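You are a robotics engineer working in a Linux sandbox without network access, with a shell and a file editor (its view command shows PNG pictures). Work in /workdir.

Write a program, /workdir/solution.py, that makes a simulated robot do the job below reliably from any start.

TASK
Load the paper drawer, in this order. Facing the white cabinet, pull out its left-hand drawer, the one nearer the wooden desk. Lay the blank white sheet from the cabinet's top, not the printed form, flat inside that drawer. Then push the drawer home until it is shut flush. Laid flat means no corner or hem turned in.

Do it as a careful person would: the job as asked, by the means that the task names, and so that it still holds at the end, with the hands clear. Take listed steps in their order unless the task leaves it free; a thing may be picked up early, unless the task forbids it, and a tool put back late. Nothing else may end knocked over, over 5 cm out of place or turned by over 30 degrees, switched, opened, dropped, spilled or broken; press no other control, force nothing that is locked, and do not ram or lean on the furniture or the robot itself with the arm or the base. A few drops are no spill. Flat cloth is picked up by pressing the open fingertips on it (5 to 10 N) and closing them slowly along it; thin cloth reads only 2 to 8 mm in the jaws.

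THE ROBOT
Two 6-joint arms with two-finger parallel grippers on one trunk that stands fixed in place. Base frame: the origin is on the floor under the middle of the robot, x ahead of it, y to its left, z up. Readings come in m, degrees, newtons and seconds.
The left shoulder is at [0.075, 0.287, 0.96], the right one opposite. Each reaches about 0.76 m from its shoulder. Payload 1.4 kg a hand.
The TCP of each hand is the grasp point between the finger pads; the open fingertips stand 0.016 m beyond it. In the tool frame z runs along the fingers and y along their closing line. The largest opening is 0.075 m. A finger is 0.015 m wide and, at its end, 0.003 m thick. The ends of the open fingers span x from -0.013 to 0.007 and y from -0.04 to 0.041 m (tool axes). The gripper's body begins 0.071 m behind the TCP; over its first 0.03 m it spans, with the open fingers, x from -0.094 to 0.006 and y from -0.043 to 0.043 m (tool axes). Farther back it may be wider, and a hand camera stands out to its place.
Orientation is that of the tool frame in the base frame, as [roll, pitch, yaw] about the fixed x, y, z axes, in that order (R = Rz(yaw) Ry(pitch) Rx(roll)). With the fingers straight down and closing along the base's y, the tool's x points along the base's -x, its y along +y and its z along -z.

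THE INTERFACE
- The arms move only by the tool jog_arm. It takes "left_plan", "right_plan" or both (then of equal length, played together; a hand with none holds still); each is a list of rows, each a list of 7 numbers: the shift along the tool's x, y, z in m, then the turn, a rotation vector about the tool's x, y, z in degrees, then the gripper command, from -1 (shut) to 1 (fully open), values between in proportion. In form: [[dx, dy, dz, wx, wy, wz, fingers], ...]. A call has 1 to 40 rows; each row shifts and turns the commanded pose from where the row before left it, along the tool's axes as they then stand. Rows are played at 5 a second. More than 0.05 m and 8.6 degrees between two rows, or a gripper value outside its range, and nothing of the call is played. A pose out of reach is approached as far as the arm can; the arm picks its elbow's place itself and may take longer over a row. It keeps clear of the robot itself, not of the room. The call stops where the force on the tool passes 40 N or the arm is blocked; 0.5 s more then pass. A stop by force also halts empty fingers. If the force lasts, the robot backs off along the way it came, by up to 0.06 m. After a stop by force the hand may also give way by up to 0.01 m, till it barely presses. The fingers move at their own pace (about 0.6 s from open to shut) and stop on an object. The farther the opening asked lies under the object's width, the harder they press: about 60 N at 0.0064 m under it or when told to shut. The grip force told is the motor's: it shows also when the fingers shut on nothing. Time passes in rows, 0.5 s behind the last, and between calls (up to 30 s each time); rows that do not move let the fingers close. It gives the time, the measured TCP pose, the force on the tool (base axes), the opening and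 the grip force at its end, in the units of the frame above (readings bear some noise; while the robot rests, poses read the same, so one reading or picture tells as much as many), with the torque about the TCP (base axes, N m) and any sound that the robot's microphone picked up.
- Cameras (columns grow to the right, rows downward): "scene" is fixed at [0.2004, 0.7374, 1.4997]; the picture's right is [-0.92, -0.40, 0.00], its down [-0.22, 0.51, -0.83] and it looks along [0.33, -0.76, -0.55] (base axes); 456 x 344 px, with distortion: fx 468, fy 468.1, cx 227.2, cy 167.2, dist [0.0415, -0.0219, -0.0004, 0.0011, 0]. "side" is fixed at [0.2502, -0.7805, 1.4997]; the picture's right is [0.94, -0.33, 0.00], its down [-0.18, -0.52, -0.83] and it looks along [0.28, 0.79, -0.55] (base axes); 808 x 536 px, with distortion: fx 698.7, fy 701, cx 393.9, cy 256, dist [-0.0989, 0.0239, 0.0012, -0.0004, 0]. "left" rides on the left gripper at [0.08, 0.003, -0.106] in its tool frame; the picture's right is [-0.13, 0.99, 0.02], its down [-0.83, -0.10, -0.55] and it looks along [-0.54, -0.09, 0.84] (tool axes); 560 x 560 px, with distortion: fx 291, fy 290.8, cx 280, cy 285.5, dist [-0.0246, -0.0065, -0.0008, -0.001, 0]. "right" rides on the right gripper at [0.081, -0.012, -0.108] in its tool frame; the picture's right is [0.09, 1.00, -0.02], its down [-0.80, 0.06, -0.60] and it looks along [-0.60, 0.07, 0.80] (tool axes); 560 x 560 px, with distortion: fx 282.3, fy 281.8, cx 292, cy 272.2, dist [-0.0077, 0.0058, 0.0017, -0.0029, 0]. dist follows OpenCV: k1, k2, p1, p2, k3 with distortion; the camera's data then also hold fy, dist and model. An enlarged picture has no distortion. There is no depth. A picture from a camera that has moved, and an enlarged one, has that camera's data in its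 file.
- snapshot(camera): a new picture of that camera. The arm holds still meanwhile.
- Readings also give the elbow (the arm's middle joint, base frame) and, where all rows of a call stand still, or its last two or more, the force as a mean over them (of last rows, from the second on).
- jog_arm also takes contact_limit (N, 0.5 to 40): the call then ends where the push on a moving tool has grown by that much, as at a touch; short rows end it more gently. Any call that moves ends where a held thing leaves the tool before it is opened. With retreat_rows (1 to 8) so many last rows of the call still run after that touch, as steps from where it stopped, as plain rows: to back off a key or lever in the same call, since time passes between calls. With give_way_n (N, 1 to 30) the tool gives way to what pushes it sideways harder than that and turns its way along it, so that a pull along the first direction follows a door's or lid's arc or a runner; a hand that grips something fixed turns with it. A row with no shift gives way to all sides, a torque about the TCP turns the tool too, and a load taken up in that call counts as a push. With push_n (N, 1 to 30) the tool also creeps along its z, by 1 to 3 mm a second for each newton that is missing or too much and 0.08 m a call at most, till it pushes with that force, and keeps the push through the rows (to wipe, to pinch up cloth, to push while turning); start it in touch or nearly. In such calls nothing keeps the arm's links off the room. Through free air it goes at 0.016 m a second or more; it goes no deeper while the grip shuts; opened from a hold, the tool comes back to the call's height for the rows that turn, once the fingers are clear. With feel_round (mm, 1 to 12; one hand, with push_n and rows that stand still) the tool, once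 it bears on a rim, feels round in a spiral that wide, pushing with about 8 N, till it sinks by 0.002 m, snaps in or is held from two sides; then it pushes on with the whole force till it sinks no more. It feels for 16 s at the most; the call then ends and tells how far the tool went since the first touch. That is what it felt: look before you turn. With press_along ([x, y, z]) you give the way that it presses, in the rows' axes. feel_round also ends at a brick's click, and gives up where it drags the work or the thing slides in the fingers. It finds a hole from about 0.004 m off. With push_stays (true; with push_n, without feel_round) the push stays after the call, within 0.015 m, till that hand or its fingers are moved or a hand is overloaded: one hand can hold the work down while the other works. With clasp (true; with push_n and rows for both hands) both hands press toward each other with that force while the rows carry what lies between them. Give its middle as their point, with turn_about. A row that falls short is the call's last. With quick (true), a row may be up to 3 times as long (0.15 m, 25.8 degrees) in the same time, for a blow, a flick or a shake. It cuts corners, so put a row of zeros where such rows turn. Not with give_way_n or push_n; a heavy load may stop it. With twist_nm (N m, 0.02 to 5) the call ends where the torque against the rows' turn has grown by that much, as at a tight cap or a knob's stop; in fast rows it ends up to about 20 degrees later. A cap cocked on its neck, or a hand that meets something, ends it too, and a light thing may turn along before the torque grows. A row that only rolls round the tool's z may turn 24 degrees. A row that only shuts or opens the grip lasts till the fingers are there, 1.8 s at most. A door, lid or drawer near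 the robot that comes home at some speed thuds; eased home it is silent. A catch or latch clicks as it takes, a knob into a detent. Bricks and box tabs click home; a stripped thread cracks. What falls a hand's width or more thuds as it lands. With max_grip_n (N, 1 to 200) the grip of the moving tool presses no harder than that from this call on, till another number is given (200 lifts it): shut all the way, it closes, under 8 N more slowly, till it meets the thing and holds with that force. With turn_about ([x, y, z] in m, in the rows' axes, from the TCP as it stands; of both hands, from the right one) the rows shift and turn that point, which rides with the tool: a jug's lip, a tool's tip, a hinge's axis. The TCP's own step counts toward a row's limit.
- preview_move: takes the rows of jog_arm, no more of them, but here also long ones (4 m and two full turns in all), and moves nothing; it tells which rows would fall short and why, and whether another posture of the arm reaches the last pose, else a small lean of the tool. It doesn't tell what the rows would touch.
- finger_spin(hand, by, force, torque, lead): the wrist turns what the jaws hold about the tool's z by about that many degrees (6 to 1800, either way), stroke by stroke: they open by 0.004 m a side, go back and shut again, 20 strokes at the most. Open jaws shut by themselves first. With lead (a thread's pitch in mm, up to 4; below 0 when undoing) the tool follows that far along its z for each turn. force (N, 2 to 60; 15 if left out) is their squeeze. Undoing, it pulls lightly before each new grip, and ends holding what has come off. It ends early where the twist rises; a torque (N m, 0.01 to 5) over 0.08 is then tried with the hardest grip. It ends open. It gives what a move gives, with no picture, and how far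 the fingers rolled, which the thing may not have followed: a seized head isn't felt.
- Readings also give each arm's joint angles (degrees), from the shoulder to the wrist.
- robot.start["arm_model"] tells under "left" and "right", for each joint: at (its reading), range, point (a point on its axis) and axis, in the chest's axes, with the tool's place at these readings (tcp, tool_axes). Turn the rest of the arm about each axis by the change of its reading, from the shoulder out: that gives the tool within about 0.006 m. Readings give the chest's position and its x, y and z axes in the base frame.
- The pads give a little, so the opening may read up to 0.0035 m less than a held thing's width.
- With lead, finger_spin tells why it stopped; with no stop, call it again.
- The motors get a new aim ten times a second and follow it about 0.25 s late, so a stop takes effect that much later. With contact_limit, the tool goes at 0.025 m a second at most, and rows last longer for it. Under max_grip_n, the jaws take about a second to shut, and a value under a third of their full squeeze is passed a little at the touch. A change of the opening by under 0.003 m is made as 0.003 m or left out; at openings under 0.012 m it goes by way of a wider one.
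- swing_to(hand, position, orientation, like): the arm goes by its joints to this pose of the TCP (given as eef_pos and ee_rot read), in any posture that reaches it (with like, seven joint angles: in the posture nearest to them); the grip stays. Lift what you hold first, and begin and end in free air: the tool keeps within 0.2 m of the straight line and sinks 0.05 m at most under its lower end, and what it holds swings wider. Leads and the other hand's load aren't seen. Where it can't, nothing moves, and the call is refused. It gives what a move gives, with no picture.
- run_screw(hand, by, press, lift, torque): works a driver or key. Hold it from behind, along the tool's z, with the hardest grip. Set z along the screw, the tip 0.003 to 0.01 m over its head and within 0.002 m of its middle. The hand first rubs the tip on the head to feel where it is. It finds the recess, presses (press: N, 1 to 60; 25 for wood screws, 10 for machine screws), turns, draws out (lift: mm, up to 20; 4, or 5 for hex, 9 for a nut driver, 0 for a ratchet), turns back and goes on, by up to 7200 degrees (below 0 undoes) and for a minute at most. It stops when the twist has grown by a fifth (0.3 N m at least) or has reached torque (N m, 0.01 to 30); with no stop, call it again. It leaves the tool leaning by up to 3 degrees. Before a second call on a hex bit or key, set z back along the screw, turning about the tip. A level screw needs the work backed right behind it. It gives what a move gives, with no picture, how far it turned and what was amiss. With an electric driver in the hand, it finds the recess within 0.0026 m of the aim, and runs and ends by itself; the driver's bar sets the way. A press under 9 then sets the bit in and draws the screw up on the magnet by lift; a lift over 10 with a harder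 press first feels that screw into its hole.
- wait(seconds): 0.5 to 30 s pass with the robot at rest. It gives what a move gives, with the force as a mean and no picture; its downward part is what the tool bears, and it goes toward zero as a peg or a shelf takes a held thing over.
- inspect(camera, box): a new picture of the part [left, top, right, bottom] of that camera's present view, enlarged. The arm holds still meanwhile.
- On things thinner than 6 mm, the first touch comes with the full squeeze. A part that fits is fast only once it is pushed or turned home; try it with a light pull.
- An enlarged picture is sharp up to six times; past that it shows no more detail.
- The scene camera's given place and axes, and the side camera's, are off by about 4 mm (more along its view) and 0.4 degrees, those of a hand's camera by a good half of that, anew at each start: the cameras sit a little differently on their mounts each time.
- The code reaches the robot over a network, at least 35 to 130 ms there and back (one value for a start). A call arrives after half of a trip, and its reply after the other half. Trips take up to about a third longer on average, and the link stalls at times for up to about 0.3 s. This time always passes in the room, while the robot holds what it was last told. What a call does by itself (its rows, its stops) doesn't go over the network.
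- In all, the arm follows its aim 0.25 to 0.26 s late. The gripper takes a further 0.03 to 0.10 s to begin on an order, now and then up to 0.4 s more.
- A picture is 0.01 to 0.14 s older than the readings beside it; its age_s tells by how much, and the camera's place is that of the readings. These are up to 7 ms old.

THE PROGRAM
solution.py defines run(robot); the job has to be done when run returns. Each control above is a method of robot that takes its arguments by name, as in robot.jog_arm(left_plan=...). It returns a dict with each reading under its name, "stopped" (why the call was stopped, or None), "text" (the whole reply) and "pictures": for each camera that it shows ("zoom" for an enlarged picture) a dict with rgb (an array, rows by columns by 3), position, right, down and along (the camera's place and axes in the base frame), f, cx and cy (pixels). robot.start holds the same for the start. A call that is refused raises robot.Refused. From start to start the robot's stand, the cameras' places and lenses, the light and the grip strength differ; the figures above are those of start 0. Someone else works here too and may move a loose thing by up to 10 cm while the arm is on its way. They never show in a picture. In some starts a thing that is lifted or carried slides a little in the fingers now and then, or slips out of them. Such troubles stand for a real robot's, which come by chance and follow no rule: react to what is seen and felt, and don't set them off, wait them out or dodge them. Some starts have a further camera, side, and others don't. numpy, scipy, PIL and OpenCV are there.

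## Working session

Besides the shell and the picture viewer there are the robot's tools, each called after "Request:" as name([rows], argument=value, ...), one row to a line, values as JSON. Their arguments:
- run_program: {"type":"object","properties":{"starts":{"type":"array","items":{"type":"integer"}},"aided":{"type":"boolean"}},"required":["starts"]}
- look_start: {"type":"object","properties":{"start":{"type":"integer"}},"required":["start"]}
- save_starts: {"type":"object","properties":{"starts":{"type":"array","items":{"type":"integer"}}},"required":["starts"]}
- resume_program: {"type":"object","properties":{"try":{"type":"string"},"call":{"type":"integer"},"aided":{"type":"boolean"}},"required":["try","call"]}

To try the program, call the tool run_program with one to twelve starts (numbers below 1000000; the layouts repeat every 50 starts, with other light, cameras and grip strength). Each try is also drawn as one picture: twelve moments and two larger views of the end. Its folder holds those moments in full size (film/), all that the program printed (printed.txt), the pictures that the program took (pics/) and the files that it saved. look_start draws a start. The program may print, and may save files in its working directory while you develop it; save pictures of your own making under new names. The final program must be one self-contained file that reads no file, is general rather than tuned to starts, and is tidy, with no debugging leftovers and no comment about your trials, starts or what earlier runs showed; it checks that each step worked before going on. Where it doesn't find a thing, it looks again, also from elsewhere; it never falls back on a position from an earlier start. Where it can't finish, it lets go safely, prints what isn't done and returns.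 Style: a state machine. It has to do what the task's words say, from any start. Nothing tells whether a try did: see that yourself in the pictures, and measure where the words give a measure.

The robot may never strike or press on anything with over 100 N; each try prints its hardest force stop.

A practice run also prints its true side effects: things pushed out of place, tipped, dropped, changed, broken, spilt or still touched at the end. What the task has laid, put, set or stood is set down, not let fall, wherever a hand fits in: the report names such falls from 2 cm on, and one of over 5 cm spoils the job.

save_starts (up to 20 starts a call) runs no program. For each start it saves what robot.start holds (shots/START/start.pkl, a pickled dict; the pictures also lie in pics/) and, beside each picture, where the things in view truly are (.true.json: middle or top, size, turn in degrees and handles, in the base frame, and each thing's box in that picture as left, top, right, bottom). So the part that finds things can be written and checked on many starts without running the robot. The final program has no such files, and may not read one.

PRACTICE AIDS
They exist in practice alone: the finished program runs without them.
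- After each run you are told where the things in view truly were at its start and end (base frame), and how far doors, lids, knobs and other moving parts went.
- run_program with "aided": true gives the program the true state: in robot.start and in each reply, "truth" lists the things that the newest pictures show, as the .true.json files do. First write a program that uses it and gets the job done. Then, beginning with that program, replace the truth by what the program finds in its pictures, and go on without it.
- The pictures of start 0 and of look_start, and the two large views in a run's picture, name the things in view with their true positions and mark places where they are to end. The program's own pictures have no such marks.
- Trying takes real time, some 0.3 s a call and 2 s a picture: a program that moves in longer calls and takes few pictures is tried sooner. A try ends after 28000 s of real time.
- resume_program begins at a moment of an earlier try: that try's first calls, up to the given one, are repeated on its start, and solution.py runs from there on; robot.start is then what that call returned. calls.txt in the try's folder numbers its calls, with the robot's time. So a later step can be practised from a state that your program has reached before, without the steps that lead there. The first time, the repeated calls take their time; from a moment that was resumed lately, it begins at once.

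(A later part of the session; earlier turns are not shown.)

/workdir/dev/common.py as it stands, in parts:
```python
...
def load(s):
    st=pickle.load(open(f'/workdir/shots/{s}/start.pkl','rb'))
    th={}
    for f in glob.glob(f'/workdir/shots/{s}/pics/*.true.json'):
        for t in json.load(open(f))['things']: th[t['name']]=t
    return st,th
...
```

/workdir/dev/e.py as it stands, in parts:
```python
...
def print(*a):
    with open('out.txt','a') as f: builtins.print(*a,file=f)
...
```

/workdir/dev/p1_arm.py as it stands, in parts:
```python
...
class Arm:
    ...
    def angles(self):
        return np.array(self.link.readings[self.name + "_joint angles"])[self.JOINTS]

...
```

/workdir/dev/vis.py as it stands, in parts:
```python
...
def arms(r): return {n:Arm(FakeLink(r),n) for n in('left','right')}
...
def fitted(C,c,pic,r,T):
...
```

```bash
cd /workdir; cat dev/p2_cabinet.py; cat dev/vis.py; cat dev/common.py; cat dev/t4.py
```

```text
# ---------------------------------------------------------------------------
# The cabinet's shape.  Its frame has the origin in the middle of the shut left
# drawer's bar, x into the cabinet, y to the left and z up.
# ---------------------------------------------------------------------------

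EDGE, BACK, LEFT, RIGHT = 0.031, 0.582, 0.226, -0.676       # the top's outline
TOP, UNDERSIDE = 0.111, 0.087
FACE, MIDDLE, FOOT = 0.033, -0.225, -0.683                  # the fronts of drawers and doors
PANEL_BACK, PANEL_SIDE, PANEL_TOP = 0.051, 0.223, 0.084     # a drawer's front panel
TRAY_FRONT, TRAY_BACK, TRAY_SIDE = 0.062, 0.458, 0.181      # the room inside a drawer
TRAY_FLOOR, TRAY_RIM, TRAY_WALL = -0.059, 0.045, 0.012
BAR_HALF, BAR_RADIUS, SEAM = 0.064, 0.005, 0.0015
DOOR_BAR_Y, DOOR_BAR_Z = 0.042, -0.199


def fixed_edges(shut):
    """The cabinet's edges without the left drawer, each as (from, to, half width)."""
    outline = [(EDGE, LEFT), (EDGE, RIGHT), (BACK, RIGHT), (BACK, LEFT)]
    edges = [((*a, TOP), (*b, TOP), 0) for a, b in zip(outline, outline[1:] + outline[:1])]
    seam, far = PANEL_TOP + SEAM, 2 * MIDDLE - PANEL_SIDE
    end = PANEL_SIDE if shut else MIDDLE
    edges += [((FACE, end, z), (FACE, far, z), SEAM) for z in (seam, -seam)]
    edges += [((FACE, MIDDLE, seam if shut else -seam), (FACE, MIDDLE, FOOT), SEAM),
              ((FACE, PANEL_SIDE, -seam), (FACE, PANEL_SIDE, FOOT), 0),
              ((FACE, far, seam), (FACE, far, FOOT), 0),
              ((FACE, PANEL_SIDE, FOOT), (FACE, far, FOOT), 0)]
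    if not shut:
        edges.append(((EDGE, LEFT, UNDERSIDE), (EDGE, MIDDLE, UNDERSIDE), 0))
    edges += handle_edges([0, 2 * MIDDLE, 0], [0, 1, 0])
    for side in (-1, 1):
        edges += handle_edges([0, MIDDLE + side * DOOR_BAR_Y, DOOR_BAR_Z], [0, 0, 1])
    return edges


def handle_edges(middle, way):
    middle, way, bend = np.array(middle, float), np.array(way), 0.01
    edges = [(middle - (BAR_HALF - bend) * way, middle + (BAR_HALF - bend) * way, BAR_RADIUS)]
    for end in (middle - BAR_HALF * way, middle + BAR_HALF * way):
        edges.append((end + [bend, 0, 0], end + [FACE, 0, 0], BAR_RADIUS))
    return edges


def drawer_edges(out):
    """The left drawer's edges when it stands out by this much."""
    face, back = FACE - out, PANEL_BACK - out
    edges = handle_edges([-out, 0, 0], [0, 1, 0])
    edges.append(((face, PANEL_SIDE, PANEL_TOP), (face, PANEL_SIDE, -PANEL_TOP), 0))
    if back < EDGE:
        edges += [((x, PANEL_SIDE, PANEL_TOP), (x, -PANEL_SIDE, PANEL_TOP), 0) for x in (face, back)]
    if TRAY_FRONT - out < EDGE:
        for y in (TRAY_SIDE + TRAY_WALL / 2, -TRAY_SIDE - TRAY_WALL / 2):
            edges.append(((TRAY_FRONT - out, y, TRAY_RIM), (EDGE, y, TRAY_RIM), TRAY_WALL / 2))
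    return edges


def cabinet_blocks(out):
    """Boxes, as (lowest corner, highest corner), that the cabinet's solid parts fill."""
    wall = TRAY_SIDE + TRAY_WALL
    return np.array([
        [(EDGE, RIGHT, UNDERSIDE), (BACK, LEFT, TOP)],
        [(FACE, 2 * MIDDLE - PANEL_SIDE, FOOT), (BACK, MIDDLE, TOP)],
        [(FACE, 2 * MIDDLE, FOOT), (BACK, PANEL_SIDE, -PANEL_TOP)],
        [(PANEL_BACK, wall + TRAY_WALL, FOOT), (BACK, PANEL_SIDE, TOP)],
        [(FACE - out, -PANEL_SIDE, -PANEL_TOP), (PANEL_BACK - out, PANEL_SIDE, PANEL_TOP)],
        [(PANEL_BACK - out, TRAY_SIDE, TRAY_FLOOR - TRAY_WALL), (TRAY_BACK - out, wall, TRAY_RIM)],
        [(PANEL_BACK - out, -wall, TRAY_FLOOR - TRAY_WALL), (TRAY_BACK - out, -TRAY_SIDE, TRAY_RIM)],
        [(PANEL_BACK - out, -wall, TRAY_FLOOR - TRAY_WALL), (TRAY_BACK - out, wall, TRAY_FLOOR)]])


def hidden(points, eye, out):
    """Which of the points the cabinet hides from the eye."""
    rays = eye - points + 1e-9
    behind = np.zeros(points.shape[:-1], bool)
    for low, high in cabinet_blocks(out):
        a, b = (low + 0.002 - points) / rays, (high - 0.002 - points) / rays
        behind |= np.minimum(a, b).max(-1).clip(0) < np.maximum(a, b).min(-1)
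    return behind


def sample_edges(edges, eye, out, spacing):
    """Points, directions and half widths on the edges that the eye sees, about `spacing` radians apart."""
    samples = []
    for start, end, half in edges:
        start, way = np.array(start, float), np.subtract(end, start)
        length = np.linalg.norm(way)
        way, along = way / length, min(0.012, length / 3)
        while along < length - min(0.01, length / 4):
            point = start + along * way
            samples.append([*point, *way, half])
            along += spacing * np.linalg.norm(point - eye) * (0.5 if half == BAR_RADIUS else 1)
    samples = np.array(samples)
    samples = samples[~hidden(samples[:, :3], eye, out)]
    return samples[:, :3], samples[:, 3:6], samples[:, 6]


# ---------------------------------------------------------------------------
# Pictures, and fitting the cabinet's edges to them
# ---------------------------------------------------------------------------

DIRECTIONS = 12


def blurred(image, sigma):
    return cv2.GaussianBlur(image, (0, 0), sigma)


def look_up(image, pixels):
    """The image's values at a two-dimensional array of pixels; zero outside it."""
    pixels = pixels.astype(np.float32)
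    return cv2.remap(image, pixels[..., 0], pixels[..., 1], cv2.INTER_LINEAR)


class View:
    """A picture, its camera's pose as told (base frame) and as fitted (cabinet frame)."""

    def __init__(self, picture, balls):
        self.focal = np.array([picture["f"], picture.get("fy", picture["f"])])
        self.centre = np.array([picture["cx"], picture["cy"]])
        self.distortion = picture.get("dist", np.zeros(5))
        axes = np.column_stack([picture["right"], picture["down"], picture["along"]])
        self.told = pose(picture["position"], turn(turn_vector(axes)))
        self.camera, self.support = None, 0.0
        self.colour = np.log(picture["rgb"].astype(np.float32) + 10)
        self.size = np.array(self.colour.shape[1::-1])
        self.clear = self.robot_mask(balls)
        grey = blurred(self.colour.mean(2), 1.0)
        self.slope = np.dstack([cv2.Sobel(grey, -1, 1, 0), cv2.Sobel(grey, -1, 0, 1)]) / 8
        self.grain = max(0.008, 2.5 * float(np.median(np.linalg.norm(self.slope, axis=2))))

    def robot_mask(self, balls):
        clear = np.ones(self.colour.shape[:2], np.float32)
        for centre, radius in zip(carry(np.linalg.inv(self.told), balls[:, :3]), balls[:, 3]):
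            if centre[2] > 1.2 * radius and np.abs(centre[:2]).max() < 1.4 * centre[2]:
                pixel = self.project(centre, np.eye(4)).astype(int)
                cv2.circle(clear, tuple(pixel.tolist()), int(self.focal[0] * radius / centre[2]) + 2, 0, -1)
        return clear

    def project(self, points, camera=None):
        camera = self.camera if camera is None else camera
        local = (points - camera[:3, 3]) @ camera[:3, :3]
        depth = np.maximum(local[..., 2], 1e-6)
        x, y = (local[..., 0] / depth).clip(-1.6, 1.6), (local[..., 1] / depth).clip(-1.6, 1.6)
        k1, k2, p1, p2, k3 = self.distortion
        r2 = x * x + y * y
        inside = np.minimum(r2, np.sum((0.6 * self.size / self.focal) ** 2))
        radial = 1 + inside * (k1 + inside * (k2 + inside * k3))
        return np.stack([x * radial + 2 * p1 * x * y + p2 * (r2 + 2 * x * x),
                         y * radial + 2 * p2 * x * y + p1 * (r2 + 2 * y * y)], -1) * self.focal + self.centre

    def project_edges(self, points, ways, camera):
        """The edge points' pixels, and the edges' unit normals in the picture."""
        pixels = self.project(points, camera)
        tangents = self.project(points + 1e-3 * ways, camera) - pixels
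        return pixels, tangents[..., ::-1] * [-1, 1] / (np.linalg.norm(tangents, axis=-1, keepdims=True) + 1e-12)

    def edge_maps(self, spread):
        """For each direction, how much more edge there is near each pixel than round about."""
        maps = []
        for angle in np.arange(DIRECTIONS) * np.pi / DIRECTIONS:
            across = np.abs(self.slope @ np.float32([np.cos(angle), np.sin(angle)]))
            along = np.abs(self.slope @ np.float32([-np.sin(angle), np.cos(angle)]))
            strength = np.maximum(across - 2 * along, 0) ** 2
            strength = self.clear * strength / (strength + self.grain ** 2)
            maps.append(np.pad(self.clear * (blurred(strength, spread) - blurred(strength, 3 * spread)), 1))
        return np.array(maps)

    def edge_score(self, maps, points, ways, camera):
        pixels, normals = self.project_edges(points, ways, camera)
        bins = np.rint(np.arctan2(normals[..., 1], normals[..., 0]) * DIRECTIONS / np.pi).astype(int) % DIRECTIONS
        pixels = np.clip(np.rint(pixels) + 1, 0, self.size + 1).astype(int)
        return maps[bins, pixels[..., 1], pixels[..., 0]].sum(-1)

    def match(self, samples, camera, reach):
        """For each edge point: normal, pixels to the picture's nearest edge, that edge's strength, and if in sight."""
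        points, ways, halves = samples
        pixels, normals = self.project_edges(points, ways, camera)
        sideways = np.cross(ways, points - camera[:3, 3])
        sideways *= (halves / np.linalg.norm(sideways, axis=1))[:, None]
        widths = np.abs(np.sum((self.project(points + sideways, camera) - pixels) * normals, 1))
        widths = np.where(halves > 0, np.maximum(widths, 1.4), 0)
        offsets = np.arange(-2 * reach, 2 * reach + 0.1, 0.25)
        strength = 1.0
        for side in (-1, 1):
            line = pixels[:, None] + (offsets + side * widths[:, None])[..., None] * normals[:, None]
            slope = sum(look_up(self.slope, line + k * (normals[:, ::-1] * [-1, 1])[:, None]) for k in (-3, 0, 3))
            strength = strength * np.abs(np.sum(slope * normals[:, None], -1)) / 3
        best = np.argmax(np.log1p(strength / self.grain ** 2) * np.exp(-0.5 * (offsets / reach) ** 2), 1)
        strength = strength[np.arange(len(best)), best]
        seen = look_up(self.clear, pixels[None])[0] > 0.99
        return normals, offsets[best], seen * strength / (strength + self.grain ** 2), seen

    def refine(self, samples, start, pivot, doubt, change):
        """Move the camera till the edges fit.  Returns its merit, the share of edges found and its pose."""
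        points = samples[0]
        for reach in (8, 6, 4, 4, 3, 2, 2, 2):
            camera = moved(start, pivot, change)
            normals, offsets, strength, seen = self.match(samples, camera, reach)
            here = self.project(points, camera)
            jacobian = np.column_stack([
                np.sum((self.project(points, moved(start, pivot, change + nudge)) - here) * normals, 1) / 1e-4
                for nudge in 1e-4 * np.eye(6)])
            step = np.zeros(6)
            for _ in range(4):
                weights = 0.15 * strength / (1 + (2 * (offsets - jacobian @ step) / reach) ** 2)
                step = np.linalg.solve(jacobian.T @ (weights[:, None] * jacobian) + np.diag(doubt ** -2),
                                       jacobian.T @ (weights * offsets) - change / doubt ** 2)
            change = change + step
        found = np.sum(strength * np.exp(-0.5 * ((offsets - jacobian @ step) / 1.2) ** 2))
        return found - np.sum((change / doubt) ** 2), found / max(seen.sum(), 40), moved(start, pivot, change)

    def fit(self, start, edges, out, pivot, metres, degrees):
        """Find the camera's true pose, which lies about so many metres and degrees (round the pivot) from `start`."""
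        samples = sample_edges(edges, start[:3, 3], out, 7 / self.focal[0])
        doubt = np.repeat([metres, np.radians(degrees)], 3)
        ticks = np.linspace(-2.4, 2.4, 13) * doubt[3]
        turns = np.stack(np.meshgrid(ticks, ticks, ticks), -1).reshape(-1, 3)
        rotations = Rotation.from_rotvec(turns).as_matrix()
        points, ways = samples[0][::2], samples[1][::2]
        scores = self.edge_score(self.edge_maps(4), (points - pivot) @ rotations + pivot, ways @ rotations, start)
        fits = [self.refine(samples, start, pivot, doubt, np.r_[0, 0, 0, vector])
                for vector in peaks(turns, scores, 0.7 * doubt[3], 5)]
        _, self.support, self.camera = max(fits, key=lambda fit: fit[0])


def moved(camera, pivot, change):
    rotation = turn(change[3:])
    return pose(pivot - rotation @ pivot + change[:3], rotation) @ camera


def peaks(candidates, scores, apart, count):
    """The best-scoring candidates that lie well apart."""
    scores, best = np.array(scores, float), []
    for _ in range(count):
        best.append(candidates[np.argmax(scores)])
        scores[np.all(np.abs(candidates - best[-1]) < apart, axis=1)] = -np.inf
    return best


def guess_cabinet(views):
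    """The likeliest poses of the cabinet before the robot, by a coarse search over all the views."""
    maps = [view.edge_maps(0.014 * view.focal[0]) for view in views]
    places = np.mgrid[0.38:0.78:0.016, -0.3:0.3:0.016, BAR_HEIGHT:BAR_HEIGHT:1j].reshape(3, -1).T
    candidates, scores = [], []
    for yaw in np.arange(-60, 60.1, 2.5):
        rotation, score = yawed(yaw), 0
        for view, edge_map in zip(views, maps):
            eye = (view.told[:3, 3] - places.mean(0)) @ rotation
            points, ways, _ = sample_edges(fixed_edges(True) + drawer_edges(0), eye, 0, 0.04)
            score += view.focal[0] * view.edge_score(edge_map, points @ rotation.T + places[:, None],
                                                     ways @ rotation.T, view.told)
        candidates.append(np.column_stack([places, np.full(len(places), yaw)]))
        scores.append(score)
    best = peaks(np.vstack(candidates), np.concatenate(scores), [0.03, 0.03, 1, 6], 5)
    return [pose(guess[:3], yawed(guess[3])) for guess in best]

BAR_HEIGHT = 0.744
import pickle,glob,time,sys
from common import load,cabT
for f in('p1_arm.py','p2_cabinet.py'): exec(open('/workdir/dev/'+f).read())
np.set_printoptions(precision=3,suppress=True,linewidth=200)
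class FakeLink:
    def __init__(s,r): s.readings=r
def arms(r): return {n:Arm(FakeLink(r),n) for n in('left','right')}
def mkview(pic,r):
    v=View(pic,np.vstack([a.balls() for a in arms(r).values()]));v.rgb=pic['rgb'];return v
def draw(v,edges,out,cam=None,w=480,txt=''):
    cam=v.camera if cam is None else cam
    im=(v.rgb*min(3,200/np.percentile(v.rgb,97))).clip(0,255).astype(np.uint8)[...,::-1].copy();im[v.clear<1,0]=90
    k=w/im.shape[1];im=cv2.resize(im,None,fx=k,fy=k)
    S=sample_edges(edges,cam[:3,3],out,7/v.focal[0]);n,o,s,seen=v.match(S,cam,2)
    for p,oo,ss,se in zip(v.project(S[0],cam),o,s,seen):
        if se: cv2.circle(im,tuple((((p+.5)*k-.5)*16).astype(int).tolist()),16,(0,255,0) if abs(oo)<1.3 and ss>.4 else (0,0,255),-1,cv2.LINE_AA,4)
    cv2.putText(im,txt,(3,14),0,0.5,(0,255,255),1)
    return im
def tile(ims,cols,out='/workdir/dev/m1.png'):
    H=max(i.shape[0] for i in ims);W=max(i.shape[1] for i in ims)
    ims=[np.pad(i,((0,H-i.shape[0]),(0,W-i.shape[1]),(0,0))) for i in ims]
    while len(ims)%cols: ims.append(np.zeros_like(ims[0]))
    cv2.imwrite(out,np.vstack([np.hstack(ims[i:i+cols]) for i in range(0,len(ims),cols)]))
def fitted(C,c,pic,r,T):
    Ci=np.linalg.inv(C);v=mkview(pic,r);out=max(0,T['left cabinet drawer']['now'])
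    E=fixed_edges(out<0.01)+drawer_edges(out);st=Ci@v.told
    if c in('left','right'):
        tool=Ci@arms(r)[c].read_pose;v.fit(st,E,out,tool[:3,3],0.01,3)
    else:
        tool=st;v.fit(st,E,out,st[:3,3],0.006,0.5)
    true=v.camera@np.linalg.inv(st)@tool
    v.E,v.out,v.st,v.tool=E,out,st,tool
    v.shift=true[:3,3]-tool[:3,3];v.twist=np.degrees(turn_vector(tool[:3,:3].T@true[:3,:3]))
    return v
import json,pickle,numpy as np,glob,os,cv2
def load(s):
    st=pickle.load(open(f'/workdir/shots/{s}/start.pkl','rb'))
    th={}
    for f in glob.glob(f'/workdir/shots/{s}/pics/*.true.json'):
        for t in json.load(open(f))['things']: th[t['name']]=t
    return st,th
def cabT(th):
    d=th['left cabinet drawer'];p=th['blank sheet']
    h=np.array(d['handles'][0]);c=np.array(d['centre'])
    P=np.vstack([h,c,p['own_corners']])
    M=np.array([[0,0,0],[0.2005,0,-0.021],[0.0717,-0.151,0.1158],[0.281,-0.1377,0.1124],[0.2625,0.1587,0.1124],[0.0531,0.1454,0.1158]])
    a=M-M.mean(0);b=P-P.mean(0)
    yaw=np.arctan2((a[:,0]*b[:,1]-a[:,1]*b[:,0]).sum(),(a[:,:2]*b[:,:2]).sum())
    R=np.array([[np.cos(yaw),-np.sin(yaw),0],[np.sin(yaw),np.cos(yaw),0],[0,0,1]])
    return R,P.mean(0)-R@M.mean(0),yaw
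def proj(p,X):
    X=np.asarray(X,float)-p['position']
    z=X@np.array(p['along']);x=X@np.array(p['right'])/z;y=X@np.array(p['down'])/z
    k1,k2,p1,p2,k3=p.get('dist',np.zeros(5))
    r=x*x+y*y;g=1+r*(k1+r*(k2+r*k3))
    return np.stack([p['f']*(x*g+2*p1*x*y+p2*(r+2*x*x))+p['cx'],p.get('fy',p['f'])*(y*g+p1*(r+2*y*y)+2*p2*x*y)+p['cy']],-1)
def ortho(p,o,a,b,na,nb):
    i,j=np.meshgrid(np.arange(na),np.arange(nb))
    X=o+i[...,None]*a+j[...,None]*b
    uv=proj(p,X).astype(np.float32)
    return cv2.remap(p['rgb'],uv[...,0],uv[...,1],cv2.INTER_CUBIC)
from vis import *
ims=[]
for d in sys.argv[1:]:
    C,log=pickle.load(open(f'/workdir/runs/{d}/log.pkl','rb'))
    for lab,c,pic,r,T in log:
        if lab in('start','hang','low','pinch','grip','hover'): continue
        t=time.time();v=fitted(C,c,pic,r,T)
        print(d,lab,c,'sup %.2f'%v.support,(v.shift*1000).round(1),v.twist.round(1),'%.1fs'%(time.time()-t))
        if c in('left','right') or lab=='laid': ims.append(draw(v,v.E,v.out,txt=lab+c)[:400])
tile(ims[:16],4)
```

```bash
cd /workdir; cat dev/aided1.py; cat dev/show.sh; cat dev/mont.py; nproc; free -g
```

```text
import pickle,builtins
TOP=0.111;FLOOR=-0.059
def print(*a):
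    with open('out.txt','a') as f: builtins.print(*a,file=f)
np.set_printoptions(precision=3,suppress=True,linewidth=200)
def cabT(things):
    th={t['name']:t for t in things}
    d=th['left cabinet drawer'];p=th['blank sheet']
    P=np.vstack([d['handles'][0],d['centre'],p['own_corners']])
    M=np.array([[0,0,0],[0.2005,0,-0.021],[0.0717,-0.151,0.1158],[0.281,-0.1377,0.1124],[0.2625,0.1587,0.1124],[0.0531,0.1454,0.1158]])
    a=M-M.mean(0);b=P-P.mean(0)
    R=turn([0,0,np.arctan2((a[:,0]*b[:,1]-a[:,1]*b[:,0]).sum(),(a[:,:2]*b[:,:2]).sum())])
    return pose(P.mean(0)-R@M.mean(0),R)
def hand(arm,p,tilt,yaw=0,tip=False):
    t=np.radians(tilt);z=np.array([np.sin(t),0,-np.cos(t)]);x=np.array([0,arm.side,0])
    R=yawed(yaw)@np.c_[x,np.cross(z,x),z]
    return pose(np.array(p)-tip*FINGERTIP*R[:,2],R)
def run(robot):
    L=Link(robot);A={n:Arm(L,n) for n in('left','right')};C=cabT(robot.start['truth']);Ci=np.linalg.inv(C)
    log=[];T={t['name']:t for t in robot.start['truth']}
    cams=[c for c in('scene','side') if c in robot.start['pictures']]
    for c in cams: log.append(('start',c,robot.start['pictures'][c],{k:v for k,v in L.readings.items() if k!='pictures'},dict(T)))
    act=L.act
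    def act2(c,**k):
        r=act(c,**k);a=A['left' if 'left_plan' in k or k.get('hand')=='left' else 'right'];P=Ci@a.read_pose
        notes=[l for l in r['text'].split('\n') if not l.startswith(('left_','right_','chest','t:')) and 'joints allow' not in l]
        print(r['t'],a.name[0],P[:3,3],'tilt %.0f'%np.degrees(np.arccos(-P[2,2])),'q',a.angles.round(),'F',(Ci[:3,:3]@r.get(a.name+'_mean force',r[a.name+'_ft_force'])).round(),a.width,r['stopped'] or '',notes or '')
        return r
    L.act=act2
    def snap(label,c,p=None,half=0.33):
        if p is None: r=robot.snapshot(camera=c);pic=r['pictures'][c]
        else:
            P=robot.start['pictures'][c] if c in cams else log[-1][2];X=carry(C,p)-P['position'];z=X@P['along'];u=P['f']*(X@P['right'])/z+P['cx'];v=P['f']*(X@P['down'])/z+P['cy'];w=half*P['f']/z;H,W=P['rgb'].shape[:2]
            r=robot.inspect(camera=c,box=[int(max(0,u-w)),int(max(0,v-w*.75)),int(min(W,u+w)),int(min(H,v+w*.75))]);pic=r['pictures']['zoom']
        T.update({t['name']:t for t in r['truth']})
        log.append((label,c,pic,{k:v for k,v in L.readings.items() if k!='pictures'},dict(T)))
        cv2.imwrite(f'v{len(log):03d}_{label}_{c}.png',pic['rgb'][...,::-1])
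    def sheet():
        c=carry(Ci,T['blank sheet']['own_corners']);e=c[1]-c[0]+c[2]-c[3]
        print('  sheet',c.round(3).tolist(),T['blank sheet']['lies_open'],'drawer',T['left cabinet drawer']['now'])
        return pose([*c.mean(0)[:2],TOP],turn([0,0,np.arctan2(e[1],e[0])])),np.degrees(np.arctan2(e[1],e[0]))
    def go(a,P):
        q=a.solve(C@P)
        if q is None: raise RuntimeError(f'no ik {P}')
        a.swing(q)
    def look(a,p,t,yaw=0):
        for k in range(12):
            P=hand(a,np.array(p)-[0.012*k,0,0],t+2.5*k,yaw)
            if a.solve(C@P) is not None: return go(a,P)
    def line(a,*P,**k): a.follow([C@p for p in P],**k)
    def bearing(a,p):
        d=np.array(p)-carry(Ci,a.pivots[0]);return np.degrees(np.arctan2(d[1],d[0]))
    def overlook(a,p):
        d=carry(C,p)-a.pivots[0];a.swing(np.array([-a.side*np.degrees(np.arctan2(d[1],d[0])),22,45,84,90,0]))
    PARK=np.array([-10,-20,100,70,90,0.])
    try:
        for n in('right','left'):
            A[n].swing(np.array([12,-5,68,84,90,0.]));snap('survey',n)
        for c in cams: snap('survey',c)
        A['right'].swing(PARK)
        a=A['left']
        t0=next(t for t in(40,50,60,70) if a.solve(C@hand(a,[0.02,0,0],t)) is not None)
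        z=hand(a,[0,0,0],t0)[:3,2];a.opening=0.032
        look(a,[-0.09,0,0.17],t0);snap('high',a.name)
        line(a,hand(a,-0.05*z,t0),step=0.02,rest=1);snap('near',a.name)
        line(a,hand(a,0.003*z+[0,0,-0.005],t0),step=0.012,rest=1)
        a.set_opening(0);snap('grip',a.name)
        p0=(Ci@a.read_pose)[:3,3];S=min(0.29,(a.read_pose[0,3]-0.245)/C[0,0]);lag=0.0;lt=0
        for i in range(14):
            P=Ci@a.read_pose;s=p0[0]-P[0,3]
            if s>S-0.008: break
            Q=Ci@a.aim;lag=np.clip(P[0,3]-Q[0,3],0,0.09);lt=np.clip(np.degrees(np.arccos(-P[2,2])-np.arccos(-Q[2,2])),0,22)
            for f in (1,.6,.3,.1):
                n=s+f*(min(S,s+(0.03 if i==0 else 0.08))-s);G=hand(a,p0-[n+lag,0,0],np.interp(n,[0,S],[t0,19])-lt)
                if a.can_follow([C@G]): break
            else: break
            line(a,G,step=0.012)
        print('lag',lag,lt,'S',S)
        a.follow([a.read_pose],step=0.012);a.set_opening(0.028)
        s=p0[0]-(Ci@a.read_pose)[0,3]
        a.follow([shifted(a.aim,[0,0,0.05]),shifted(a.aim,[0,0,0.19])],step=0.02)
        look(a,[-0.13,0.03,0.26],25);snap('drawer',a.name);print('pulled',s,T['left cabinet drawer']['now'])
        b=min(A.values(),key=lambda x:np.linalg.norm((carry(C,[0.13,0,0])-x.pivots[0])[:2])-0.08*(x is a))
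        if b is not a: a.swing(PARK)
        overlook(b,[0.15,0,0]);snap('sheet',b.name);snap('sheetz',b.name,[0.15,0,TOP],0.28)
        for c in cams: snap('sheet',c,[0.12,0,TOP])
        M,yaw=sheet()
        p=carry(M,[-0.03,0,0]);e=np.array([0.052,p[1]*.5,TOP]);y=bearing(b,p);b.opening=0
        go(b,hand(b,p+[-0.01,0,0.08],57,y,True));snap('hover',b.name);sheet()
        line(b,hand(b,p+[0,0,0.02],55,y,True),hand(b,p-[0,0,0.022],55,y,True),step=0.012,rest=1)
        line(b,hand(b,e-[0.002,0,0.022],55,y,True),step=0.008)
        line(b,hand(b,e+[0,0,0.07],55,y,True),step=0.015)
        if b is not a: b.swing(PARK)
        overlook(a,[0.08,0,0]);snap('over',a.name);snap('overz',a.name,[0.08,0,TOP],0.28)
        for c in cams: snap('over',c,[0.08,0,TOP])
        M,yaw=sheet();a.opening=0.045
        go(a,hand(a,carry(M,[-0.16,0,0.07]),72,yaw));snap('front',a.name)
        line(a,hand(a,carry(M,[-0.14,0,0.0]),78,yaw),hand(a,carry(M,[-0.09,0,-0.003]),78,yaw),step=0.012,rest=1)
        a.set_opening(0);snap('pinch',a.name);sheet()
        u=0.145-s
        try:
            line(a,hand(a,[-0.04,0,0.135],76),hand(a,[-0.12,0,0.145],68),hand(a,[-0.175,0,0.15],55),step=0.01,rest=2);snap('hang',a.name);sheet()
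            line(a,hand(a,[u-0.02,0,0.1],45),hand(a,[u-0.005,0,0.03],28),hand(a,[u,0,-0.04],16),step=0.008,turn_step=4,rest=1);snap('low',a.name);sheet()
            a.set_opening(0.02)
            line(a,hand(a,[u-0.035,0,-0.04],3),step=0.006,turn_step=3)
            line(a,hand(a,[u-0.035,0,0.03],10),hand(a,[u-0.03,0,0.16],20),step=0.02)
        except Setback as ex: print('SETBACK',ex)
        look(a,[-0.13,0.03,0.26],25);snap('laid',a.name)
        for c in cams: snap('laid',c,[-0.08,0,0])
        sheet();a.opening=0
        go(a,hand(a,[-s+0.005,0,0.15],25,0,True))
        line(a,hand(a,[-s+0.01,0,0.05],25,0,True),step=0.02)
        y=bearing(a,[0,0,0])/2
        line(a,hand(a,[-s+0.13,0,0.045],55,y,True),hand(a,[0.0,0,0.045],70,y,True),step=0.012)
        for u in(0.03,0.045,0.06): line(a,hand(a,[u,0,0.045],70,y,True),step=0.004,rest=2)
        line(a,hand(a,[-0.04,0,0.05],70,y,True),step=0.02)
        look(a,[-0.09,0,0.17],t0);snap('shut',a.name);sheet()
    finally: pickle.dump((C,log),open('log.pkl','wb'))
#!/bin/bash
cd /workdir; R=$(ls -d runs/* | tail -1); echo $R; cat $R/out.txt; python3 dev/mont.py dev/m1.png ${1:-4} ${2:-480} $R/v*.png
import sys,cv2,numpy as np
def mont(files,out,cols,w):
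    ims=[]
    for f in files:
        im=cv2.imread(f); h=int(im.shape[0]*w/im.shape[1]); im=cv2.resize(im,(w,h),interpolation=cv2.INTER_AREA if w<im.shape[1] else cv2.INTER_CUBIC)
        cv2.putText(im,f[-34:],(3,14),0,0.45,(0,255,255),1); ims.append(im)
    H=max(i.shape[0] for i in ims)
    ims=[np.pad(i,((0,H-i.shape[0]),(0,0),(0,0))) for i in ims]
    while len(ims)%cols: ims.append(np.zeros_like(ims[0]))
    cv2.imwrite(out,np.vstack([np.hstack(ims[i:i+cols]) for i in range(0,len(ims),cols)]))
if __name__=='__main__':
    mont(sys.argv[4:],sys.argv[1],int(sys.argv[2]),int(sys.argv[3]))
2
               total        used        free      shared  buff/cache   available
Mem:               3           0           3           0           0           3
Swap:              0           0           0
```

```bash
cd /workdir/dev; time python3 t4.py 014_start6
```

```text
014_start6 survey right sup 0.93 [-2.3 -3.3 -4.9] [1.4 3.6 0.5] 0.4s
014_start6 survey left sup 0.79 [-1.9 -2.2 -1.3] [ 0.8  2.6 -0.6] 0.3s
014_start6 survey scene sup 0.83 [-2.7  2.2 -0.2] [ 0.2  0.2 -0.1] 0.4s
014_start6 survey side sup 0.86 [-2.3  1.  -1.3] [-0.1 -0.1  0. ] 0.5s
014_start6 high left sup 0.81 [-0.5  3.1 -7.1] [2.7 1.6 0.8] 0.4s
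014_start6 near left sup 0.52 [-0.4 -2.3 -8.3] [ 3.  -2.8  1.3] 0.5s
014_start6 drawer left sup 0.82 [10.2  2.  12.7] [4.6 1.3 0.4] 0.4s
014_start6 sheet left sup 0.78 [ 1.8  0.5 -5.6] [ 0.8  2.6 -0.4] 0.3s
014_start6 sheetz left sup 0.88 [-2.5 -1.7  1.6] [ 0.7  3.1 -0.6] 0.6s
014_start6 sheet scene sup 0.84 [-0.5 -2.9  5.9] [ 0.2 -0.  -0.1] 0.5s
014_start6 sheet side sup 0.83 [-2.8 -1.3 -3.4] [-0.1 -0.3  0.2] 0.8s
014_start6 over left sup 0.66 [ 1.1  1.1 -5.7] [ 0.8  2.6 -0.4] 0.3s
014_start6 overz left sup 0.68 [ 0.6  1.1 -5.4] [ 0.8  2.7 -0.3] 0.6s
014_start6 over scene sup 0.68 [-1.6 -3.5  5.5] [ 0.2  0.  -0.1] 0.5s
014_start6 over side sup 0.63 [-2.8 -2.3 -2.5] [-0.2 -0.3  0.1] 0.8s
014_start6 front left sup 0.69 [-11.4   9.9  10.4] [-5.7 -2.7  2.7] 0.4s
014_start6 laid left sup 0.78 [-5.3 -1.3 -2.2] [2.7 1.8 0.3] 0.3s
014_start6 laid scene sup 0.80 [-4.  -2.1  3.4] [ 0.2  0.2 -0.2] 0.6s
014_start6 laid side sup 0.83 [ 1.   0.1 -3.5] [-0.2 -0.1  0. ] 0.7s
real	0m10.088s
user	0m9.711s
sys	0m0.727s
```

View /workdir/dev/m1.png

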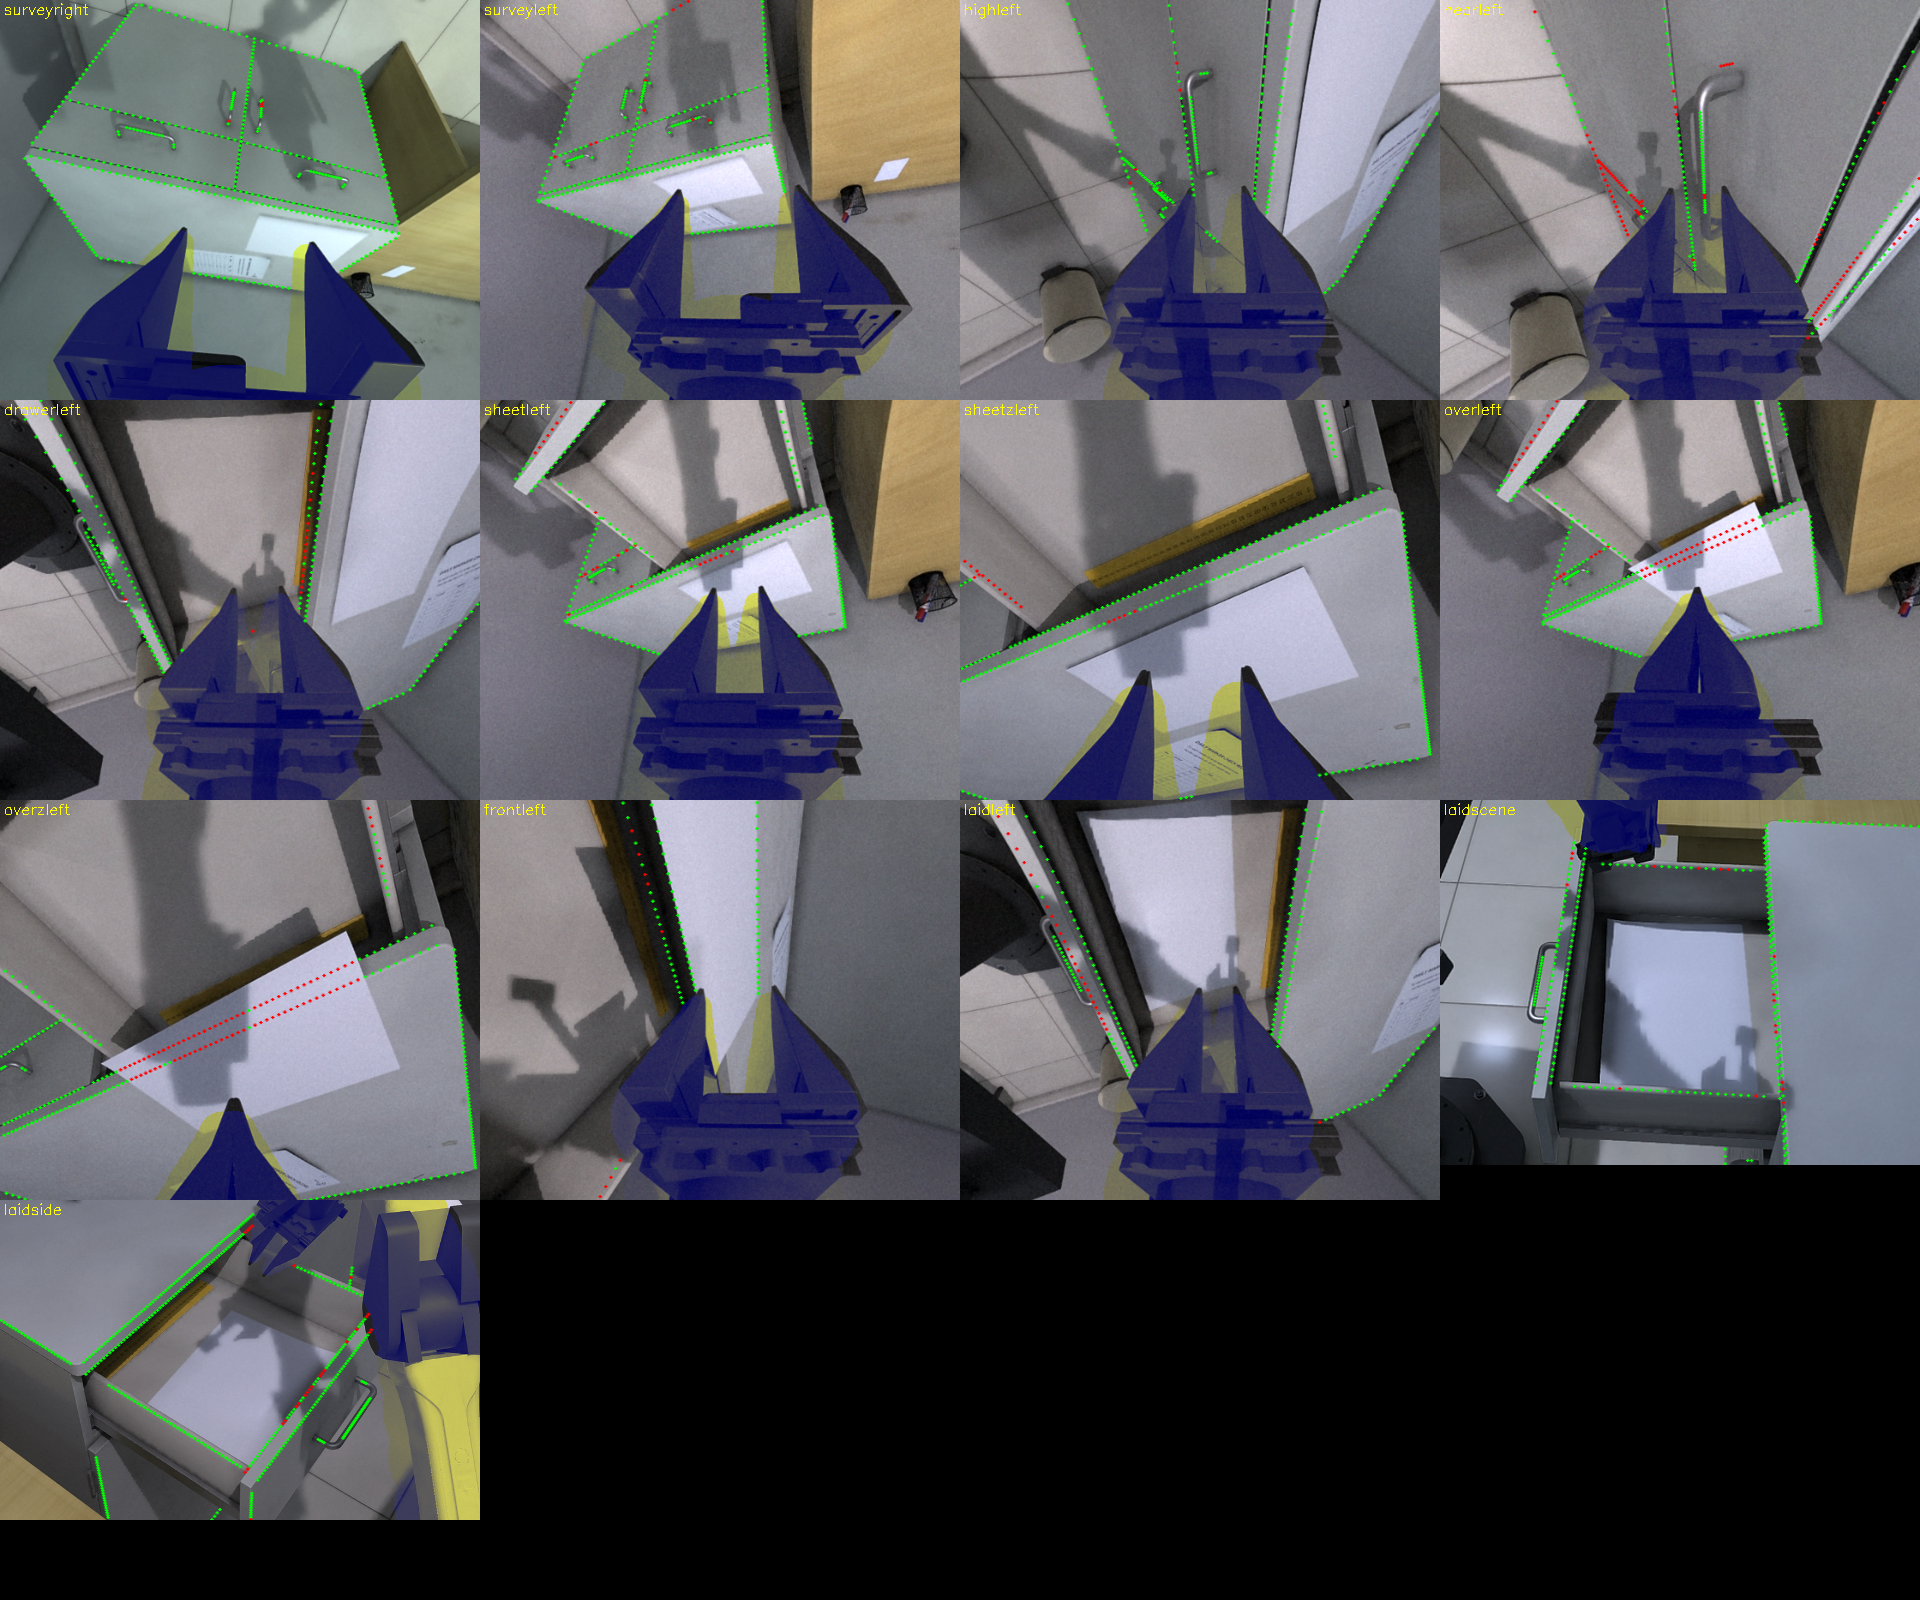

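```bash
cd /workdir/dev; cat > t5.py <<'E'
from vis import *
res={}
for d in sorted(glob.glob('/workdir/runs/01[34]_*')):
    C,log=pickle.load(open(f'{d}/log.pkl','rb'))
    print(d)
    for lab,c,pic,r,T in log:
        if lab in('start','hang','low','pinch','grip','front','sheetz','overz') or c not in('left','right'): continue
        v=fitted(C,c,pic,r,T)
        if c=='left':print('  %-7s'%lab,c[0],'%.2f'%v.support,(v.shift*1000).round(0),v.twist.round(1),arms(r)[c].angles.round())
E
python3 t5.py
```

```text
/workdir/runs/013_start1
  survey  l 0.92 [-1. -5. 11.] [ 1.2 -3.6 -3.9] [12. -4. 68. 84. 90.  0.]
  high    l 0.91 [-10. -10.   2.] [-1.3 -2.  -5.5] [ 52.  36.  82.  32. 118. -48.]
  near    l 0.73 [ 2. -3. -4.] [-1.7 -4.8 -2.3] [ 47.  58.  77.  14. 117. -53.]
  drawer  l 0.86 [ 1.  8. 16.] [ 0.1 -2.9 -4.7] [ 49.  34.  60.  68. 108. -47.]
  sheet   l 0.92 [-2. -7.  6.] [ 1.1 -3.5 -3.7] [28. 23. 45. 84. 90. -1.]
  hover   l 0.93 [-13.   2.   6.] [-2.8 -0.9 -4. ] [ 33.  53.  61.   9.  94. -87.]
  over    l 0.58 [-4.  3.  7.] [-1.9 -2.  -4.6] [ 41.  35.  53.  55. 104. -72.]
  laid    l 0.92 [-10.  -7.  -2.] [-1.3 -3.  -4.6] [ 48.  36.  59.  68. 107. -47.]
  shut    l 0.91 [-10.  -9.   1.] [-1.2 -1.9 -5.5] [ 51.  38.  83.  30. 119. -49.]
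/workdir/runs/013_start17
  survey  l 0.81 [-8.  2.  4.] [-0.5 -0.1 -5.7] [12. -5. 69. 83. 90.  0.]
  high    l 0.82 [-7.  7.  1.] [-0.7  0.9 -5.5] [ 55.  31.  91.  32. 122. -40.]
  near    l 0.81 [-7.  7.  2.] [-0.5  0.8 -5.5] [ 50.  51.  90.  10. 120. -47.]
  drawer  l 0.87 [-9. 18.  3.] [-0.8  0.8 -5.5] [ 52.  25.  73.  65. 110. -39.]
  sheet   l 0.77 [-7.  4.  1.] [-0.7 -0.1 -5.5] [27. 22. 46. 83. 90. -1.]
  hover   l 0.88 [-7.  2. -3.] [ 0.2  0.5 -5.3] [ 33.  40.  84.  -2.  94. -87.]
  over    l 0.56 [-7. 16.  1.] [-0.1  0.7 -5.6] [ 44.  22.  72.  50. 107. -68.]
  laid    l 0.86 [-9. 15.  3.] [-0.8  0.8 -5.4] [ 52.  27.  73.  65. 110. -39.]
/workdir/runs/013_start6
  survey  l 0.79 [-2. -2. -1.] [ 0.8  2.6 -0.6] [12. -5. 68. 84. 90.  0.]
  high    l 0.80 [-0.  3. -8.] [2.7 1.6 0.8] [ 43.  43.  70.  37. 118. -50.]
  near    l 0.49 [ 2. -5. -9.] [ 3.1 -4.   1.9] [ 39.  63.  64.  22. 116. -54.]
  drawer  l 0.86 [ 9.  5. 12.] [4.3 1.4 0.6] [ 40.  45.  39.  76. 107. -48.]
  sheet   l 0.78 [ 1.  0. -6.] [ 0.8  2.6 -0.4] [21. 23. 44. 84. 90. -0.]
  hover   l 0.90 [ -2.   6. -17.] [ 3.6 -0.7 -0.2] [ 26.  64.  38.  21.  94. -87.]
/workdir/runs/013_start9
  survey  l 0.93 [ 2. -0.  4.] [ 0.3 -1.2  1.7] [12. -4. 67. 84. 90.  0.]
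  high    l 0.79 [-4. -4.  2.] [-0.4  0.4  1.3] [ 40.  37.  88.   4.  88. -91.]
  near    l 0.81 [-1. -4. -0.] [0.1 0.8 0.8] [ 40.  63.  75.  -7.  89. -91.]
/workdir/runs/014_start13
  survey  l 0.78 [-7. -3.  0.] [0.4 1.3 0.6] [12. -5. 68. 84. 90.  1.]
  high    l 0.80 [-3.  7. -4.] [1.1 0.8 1.6] [ 54.  32.  89.  32. 121. -43.]
  near    l 0.77 [-4.  7. -4.] [1.2 0.5 1.7] [ 48.  53.  87.  11. 119. -49.]
  drawer  l 0.79 [-6. 20. -2.] [1.  0.9 1.2] [ 52.  26.  73.  64. 109. -40.]
  sheet   l 0.77 [-6.  1. -2.] [0.2 1.3 0.8] [28. 22. 45. 84. 91. -0.]
  hover   l 0.89 [ 1. -1. -5.] [ 2.  -0.4  0.8] [ 33.  43.  78.   0.  95. -87.]
  over    l 0.64 [-6.  2. -3.] [0.2 1.3 0.8] [30. 22. 46. 83. 90. -0.]
  laid    l 0.78 [-6. 21. -2.] [1.  1.  1.3] [ 52.  27.  73.  65. 109. -41.]
  shut    l 0.82 [-2.  7. -5.] [1.1 0.9 1.5] [ 54.  34.  90.  30. 121. -44.]
/workdir/runs/014_start2
  survey  l 0.65 [-4. -1.  2.] [-1.   1.1 -2.4] [12. -5. 68. 84. 90.  0.]
  high    l 0.71 [-4.  4.  1.] [-0.1  1.5 -1.8] [ 52.  29.  93.  31. 121. -43.]
  near    l 0.70 [-6.  2.  1.] [ 0.3  1.5 -1.7] [ 46.  50.  92.  10. 119. -49.]
  drawer  l 0.79 [-5. 14.  4.] [-0.1  1.5 -1.8] [ 50.  23.  76.  65. 109. -41.]
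  sheet   l 0.73 [-5.  1.  2.] [-1.2  1.1 -2.2] [24. 22. 46. 83. 91. -0.]
  hover   l 0.89 [-6.  6. -8.] [ 1.5  0.8 -2.2] [ 30.  40.  82.   0.  94. -86.]
  over    l 0.62 [-5.  2. -0.] [-1.2  1.1 -2.2] [28. 23. 45. 84. 90. -0.]
  laid    l 0.79 [-6. 19.  3.] [-0.2  1.6 -1.8] [ 50.  24.  75.  65. 109. -41.]
  shut    l 0.73 [-4.  3.  0.] [ 0.1  1.7 -1.8] [ 51.  30.  94.  30. 121. -44.]
/workdir/runs/014_start31
  survey  l 0.87 [-4. -6.  7.] [ 0.8 -1.5  0.8] [12. -5. 69. 84. 90.  1.]
  high    l 0.85 [-7. -3.  1.] [-0.2 -0.5  0.3] [ 50.  34.  87.  30. 118. -50.]
  near    l 0.84 [-6. -2.  1.] [-0.2 -0.7  0.6] [ 46.  55.  82.  11. 116. -55.]
  drawer  l 0.85 [-8. -4.  1.] [-0.4 -0.8  0.5] [ 48.  28.  69.  64. 107. -48.]
  sheet   l 0.89 [-3. -4.  2.] [ 0.7 -1.5  1.1] [27. 23. 44. 84. 90. -1.]
  hover   l 0.92 [-8.  4. -1.] [-0.9 -0.5  1. ] [ 32.  51.  64.   8.  94. -87.]
  over    l 0.73 [-2. -3.  1.] [ 0.7 -1.5  1.1] [30. 23. 45. 84. 90. -0.]
  laid    l 0.85 [-8. -4.  1.] [-0.3 -0.7  0.5] [ 48.  30.  68.  65. 107. -48.]
  shut    l 0.85 [-6. -2.  0.] [-0.2 -0.5  0.4] [ 50.  35.  88.  28. 118. -51.]
/workdir/runs/014_start32
  survey  l 0.95 [-4. -0.  6.] [-0.1 -0.6 -0.7] [12. -4. 68. 84. 90.  0.]
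  high    l 0.86 [-6. -1.  3.] [-0.6  0.8 -0.9] [ 45.  37.  90.   2.  95. -85.]
  near    l 0.85 [-4. -3.  1.] [ 0.1  0.9 -1.1] [ 45.  63.  77.  -9.  95. -86.]
  drawer  l 0.87 [-3.  0.  2.] [-0.7  0.2 -0.7] [ 42.  45.  42.  68.  91. -87.]
  over    l 0.70 [-1. -5. -0.] [-0.7 -0.9 -0.7] [39. 22. 46. 83. 90. -0.]
  laid    l 0.87 [-2.  1.  2.] [-0.7  0.2 -0.7] [ 42.  46.  41.  68.  91. -87.]
/workdir/runs/014_start44
  survey  l 0.89 [ 2. -7. -4.] [ 0.2  2.5 -0.9] [13. -5. 68. 84. 90.  1.]
  high    l 0.87 [  1.   7. -13.] [2.3 1.8 0.8] [ 52.  23. 101.  25. 117. -51.]
  near    l 0.45 [-17. -22.  -0.] [-11.3  -3.6   2.5] [ 47.  45.  99.   4. 115. -57.]
  drawer  l 0.91 [ -3.   2. -11.] [2.3 1.9 0.3] [ 51.  15.  83.  60. 109. -50.]
  sheet   l 0.88 [ 3. -1. -9.] [ 0.1  2.6 -0.5] [29. 18. 50. 81. 92.  0.]
  hover   l 0.78 [12. -9. -3.] [ 5.9 -0.2 -1. ] [ 33.  39.  80.   1.  95. -88.]
  over    l 0.72 [-0. -3. -7.] [-0.1  2.7 -0.5] [32. 18. 51. 80. 92.  0.]
  laid    l 0.88 [ -3.  10. -11.] [2.4 1.8 0.3] [ 51.  16.  84.  60. 109. -50.]
/workdir/runs/014_start6
  survey  l 0.79 [-2. -2. -1.] [ 0.8  2.6 -0.6] [12. -5. 68. 84. 90.  0.]
  high    l 0.81 [-1.  3. -7.] [2.7 1.6 0.8] [ 43.  43.  70.  37. 118. -50.]
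  near    l 0.52 [-0. -2. -8.] [ 3.  -2.8  1.3] [ 39.  64.  64.  21. 116. -54.]
  drawer  l 0.82 [10.  2. 13.] [4.6 1.3 0.4] [ 41.  42.  45.  74. 107. -48.]
  sheet   l 0.78 [ 2.  1. -6.] [ 0.8  2.6 -0.4] [21. 23. 45. 84. 91. -0.]
  hover   l 0.89 [ -1.   6. -16.] [ 3.6 -0.7 -0.2] [ 26.  64.  39.  20.  94. -87.]
  over    l 0.66 [ 1.  1. -6.] [ 0.8  2.6 -0.4] [24. 22. 46. 83. 90. -0.]
  laid    l 0.78 [-5. -1. -2.] [2.7 1.8 0.3] [ 41.  42.  46.  74. 107. -47.]
/workdir/runs/014_start7
  survey  l 0.90 [-4. -2. -3.] [ 1.   2.9 -0.6] [12. -4. 68. 85. 90. -0.]
  high    l 0.87 [  4.   8. -10.] [2.6 1.7 0.9] [ 51.  26.  95.  34. 122. -39.]
  near    l 0.84 [  1.   5. -11.] [2.6 1.4 1.2] [ 45.  46.  96.  10. 120. -46.]
  drawer  l 0.92 [-1.  7. -7.] [2.4 2.  0.5] [ 49.  20.  77.  68. 110. -36.]
  sheet   l 0.88 [-3.  1. -6.] [ 0.9  2.9 -0.4] [21. 22. 45. 84. 90. -0.]
  hover   l 0.76 [-17.   8.  -1.] [ 4.1 -1.3  0.5] [ 28.  34.  90.  -2.  95. -86.]
  over    l 0.74 [-1.  4. -9.] [ 1.   2.8 -0.4] [25. 23. 45. 83. 90. -0.]
  laid    l 0.92 [-2.  3. -8.] [2.5 1.9 0.5] [ 49.  21.  78.  67. 110. -36.]
  shut    l 0.89 [  5.   8. -11.] [2.7 1.6 1.1] [ 51.  28.  96.  33. 123. -40.]
/workdir/runs/014_start9
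  survey  l 0.93 [ 2. -0.  4.] [ 0.3 -1.2  1.7] [12. -4. 67. 84. 90.  0.]
  high    l 0.78 [-4. -1.  2.] [-0.4  0.2  1.3] [ 40.  37.  88.   4.  89. -91.]
  near    l 0.81 [-1. -1. -1.] [0.1 0.7 0.8] [ 40.  63.  75.  -7.  89. -91.]
  drawer  l 0.89 [-3. -0.  1.] [-0.9  0.4  1.6] [ 36.  40.  48.  64.  87. -95.]
  over    l 0.75 [ 4. -4.  1.] [-0.  -1.2  1.7] [38. 22. 45. 84. 90. -0.]
  laid    l 0.90 [-2. -2.  1.] [-0.8  0.4  1.4] [ 36.  40.  48.  64.  87. -95.]
```

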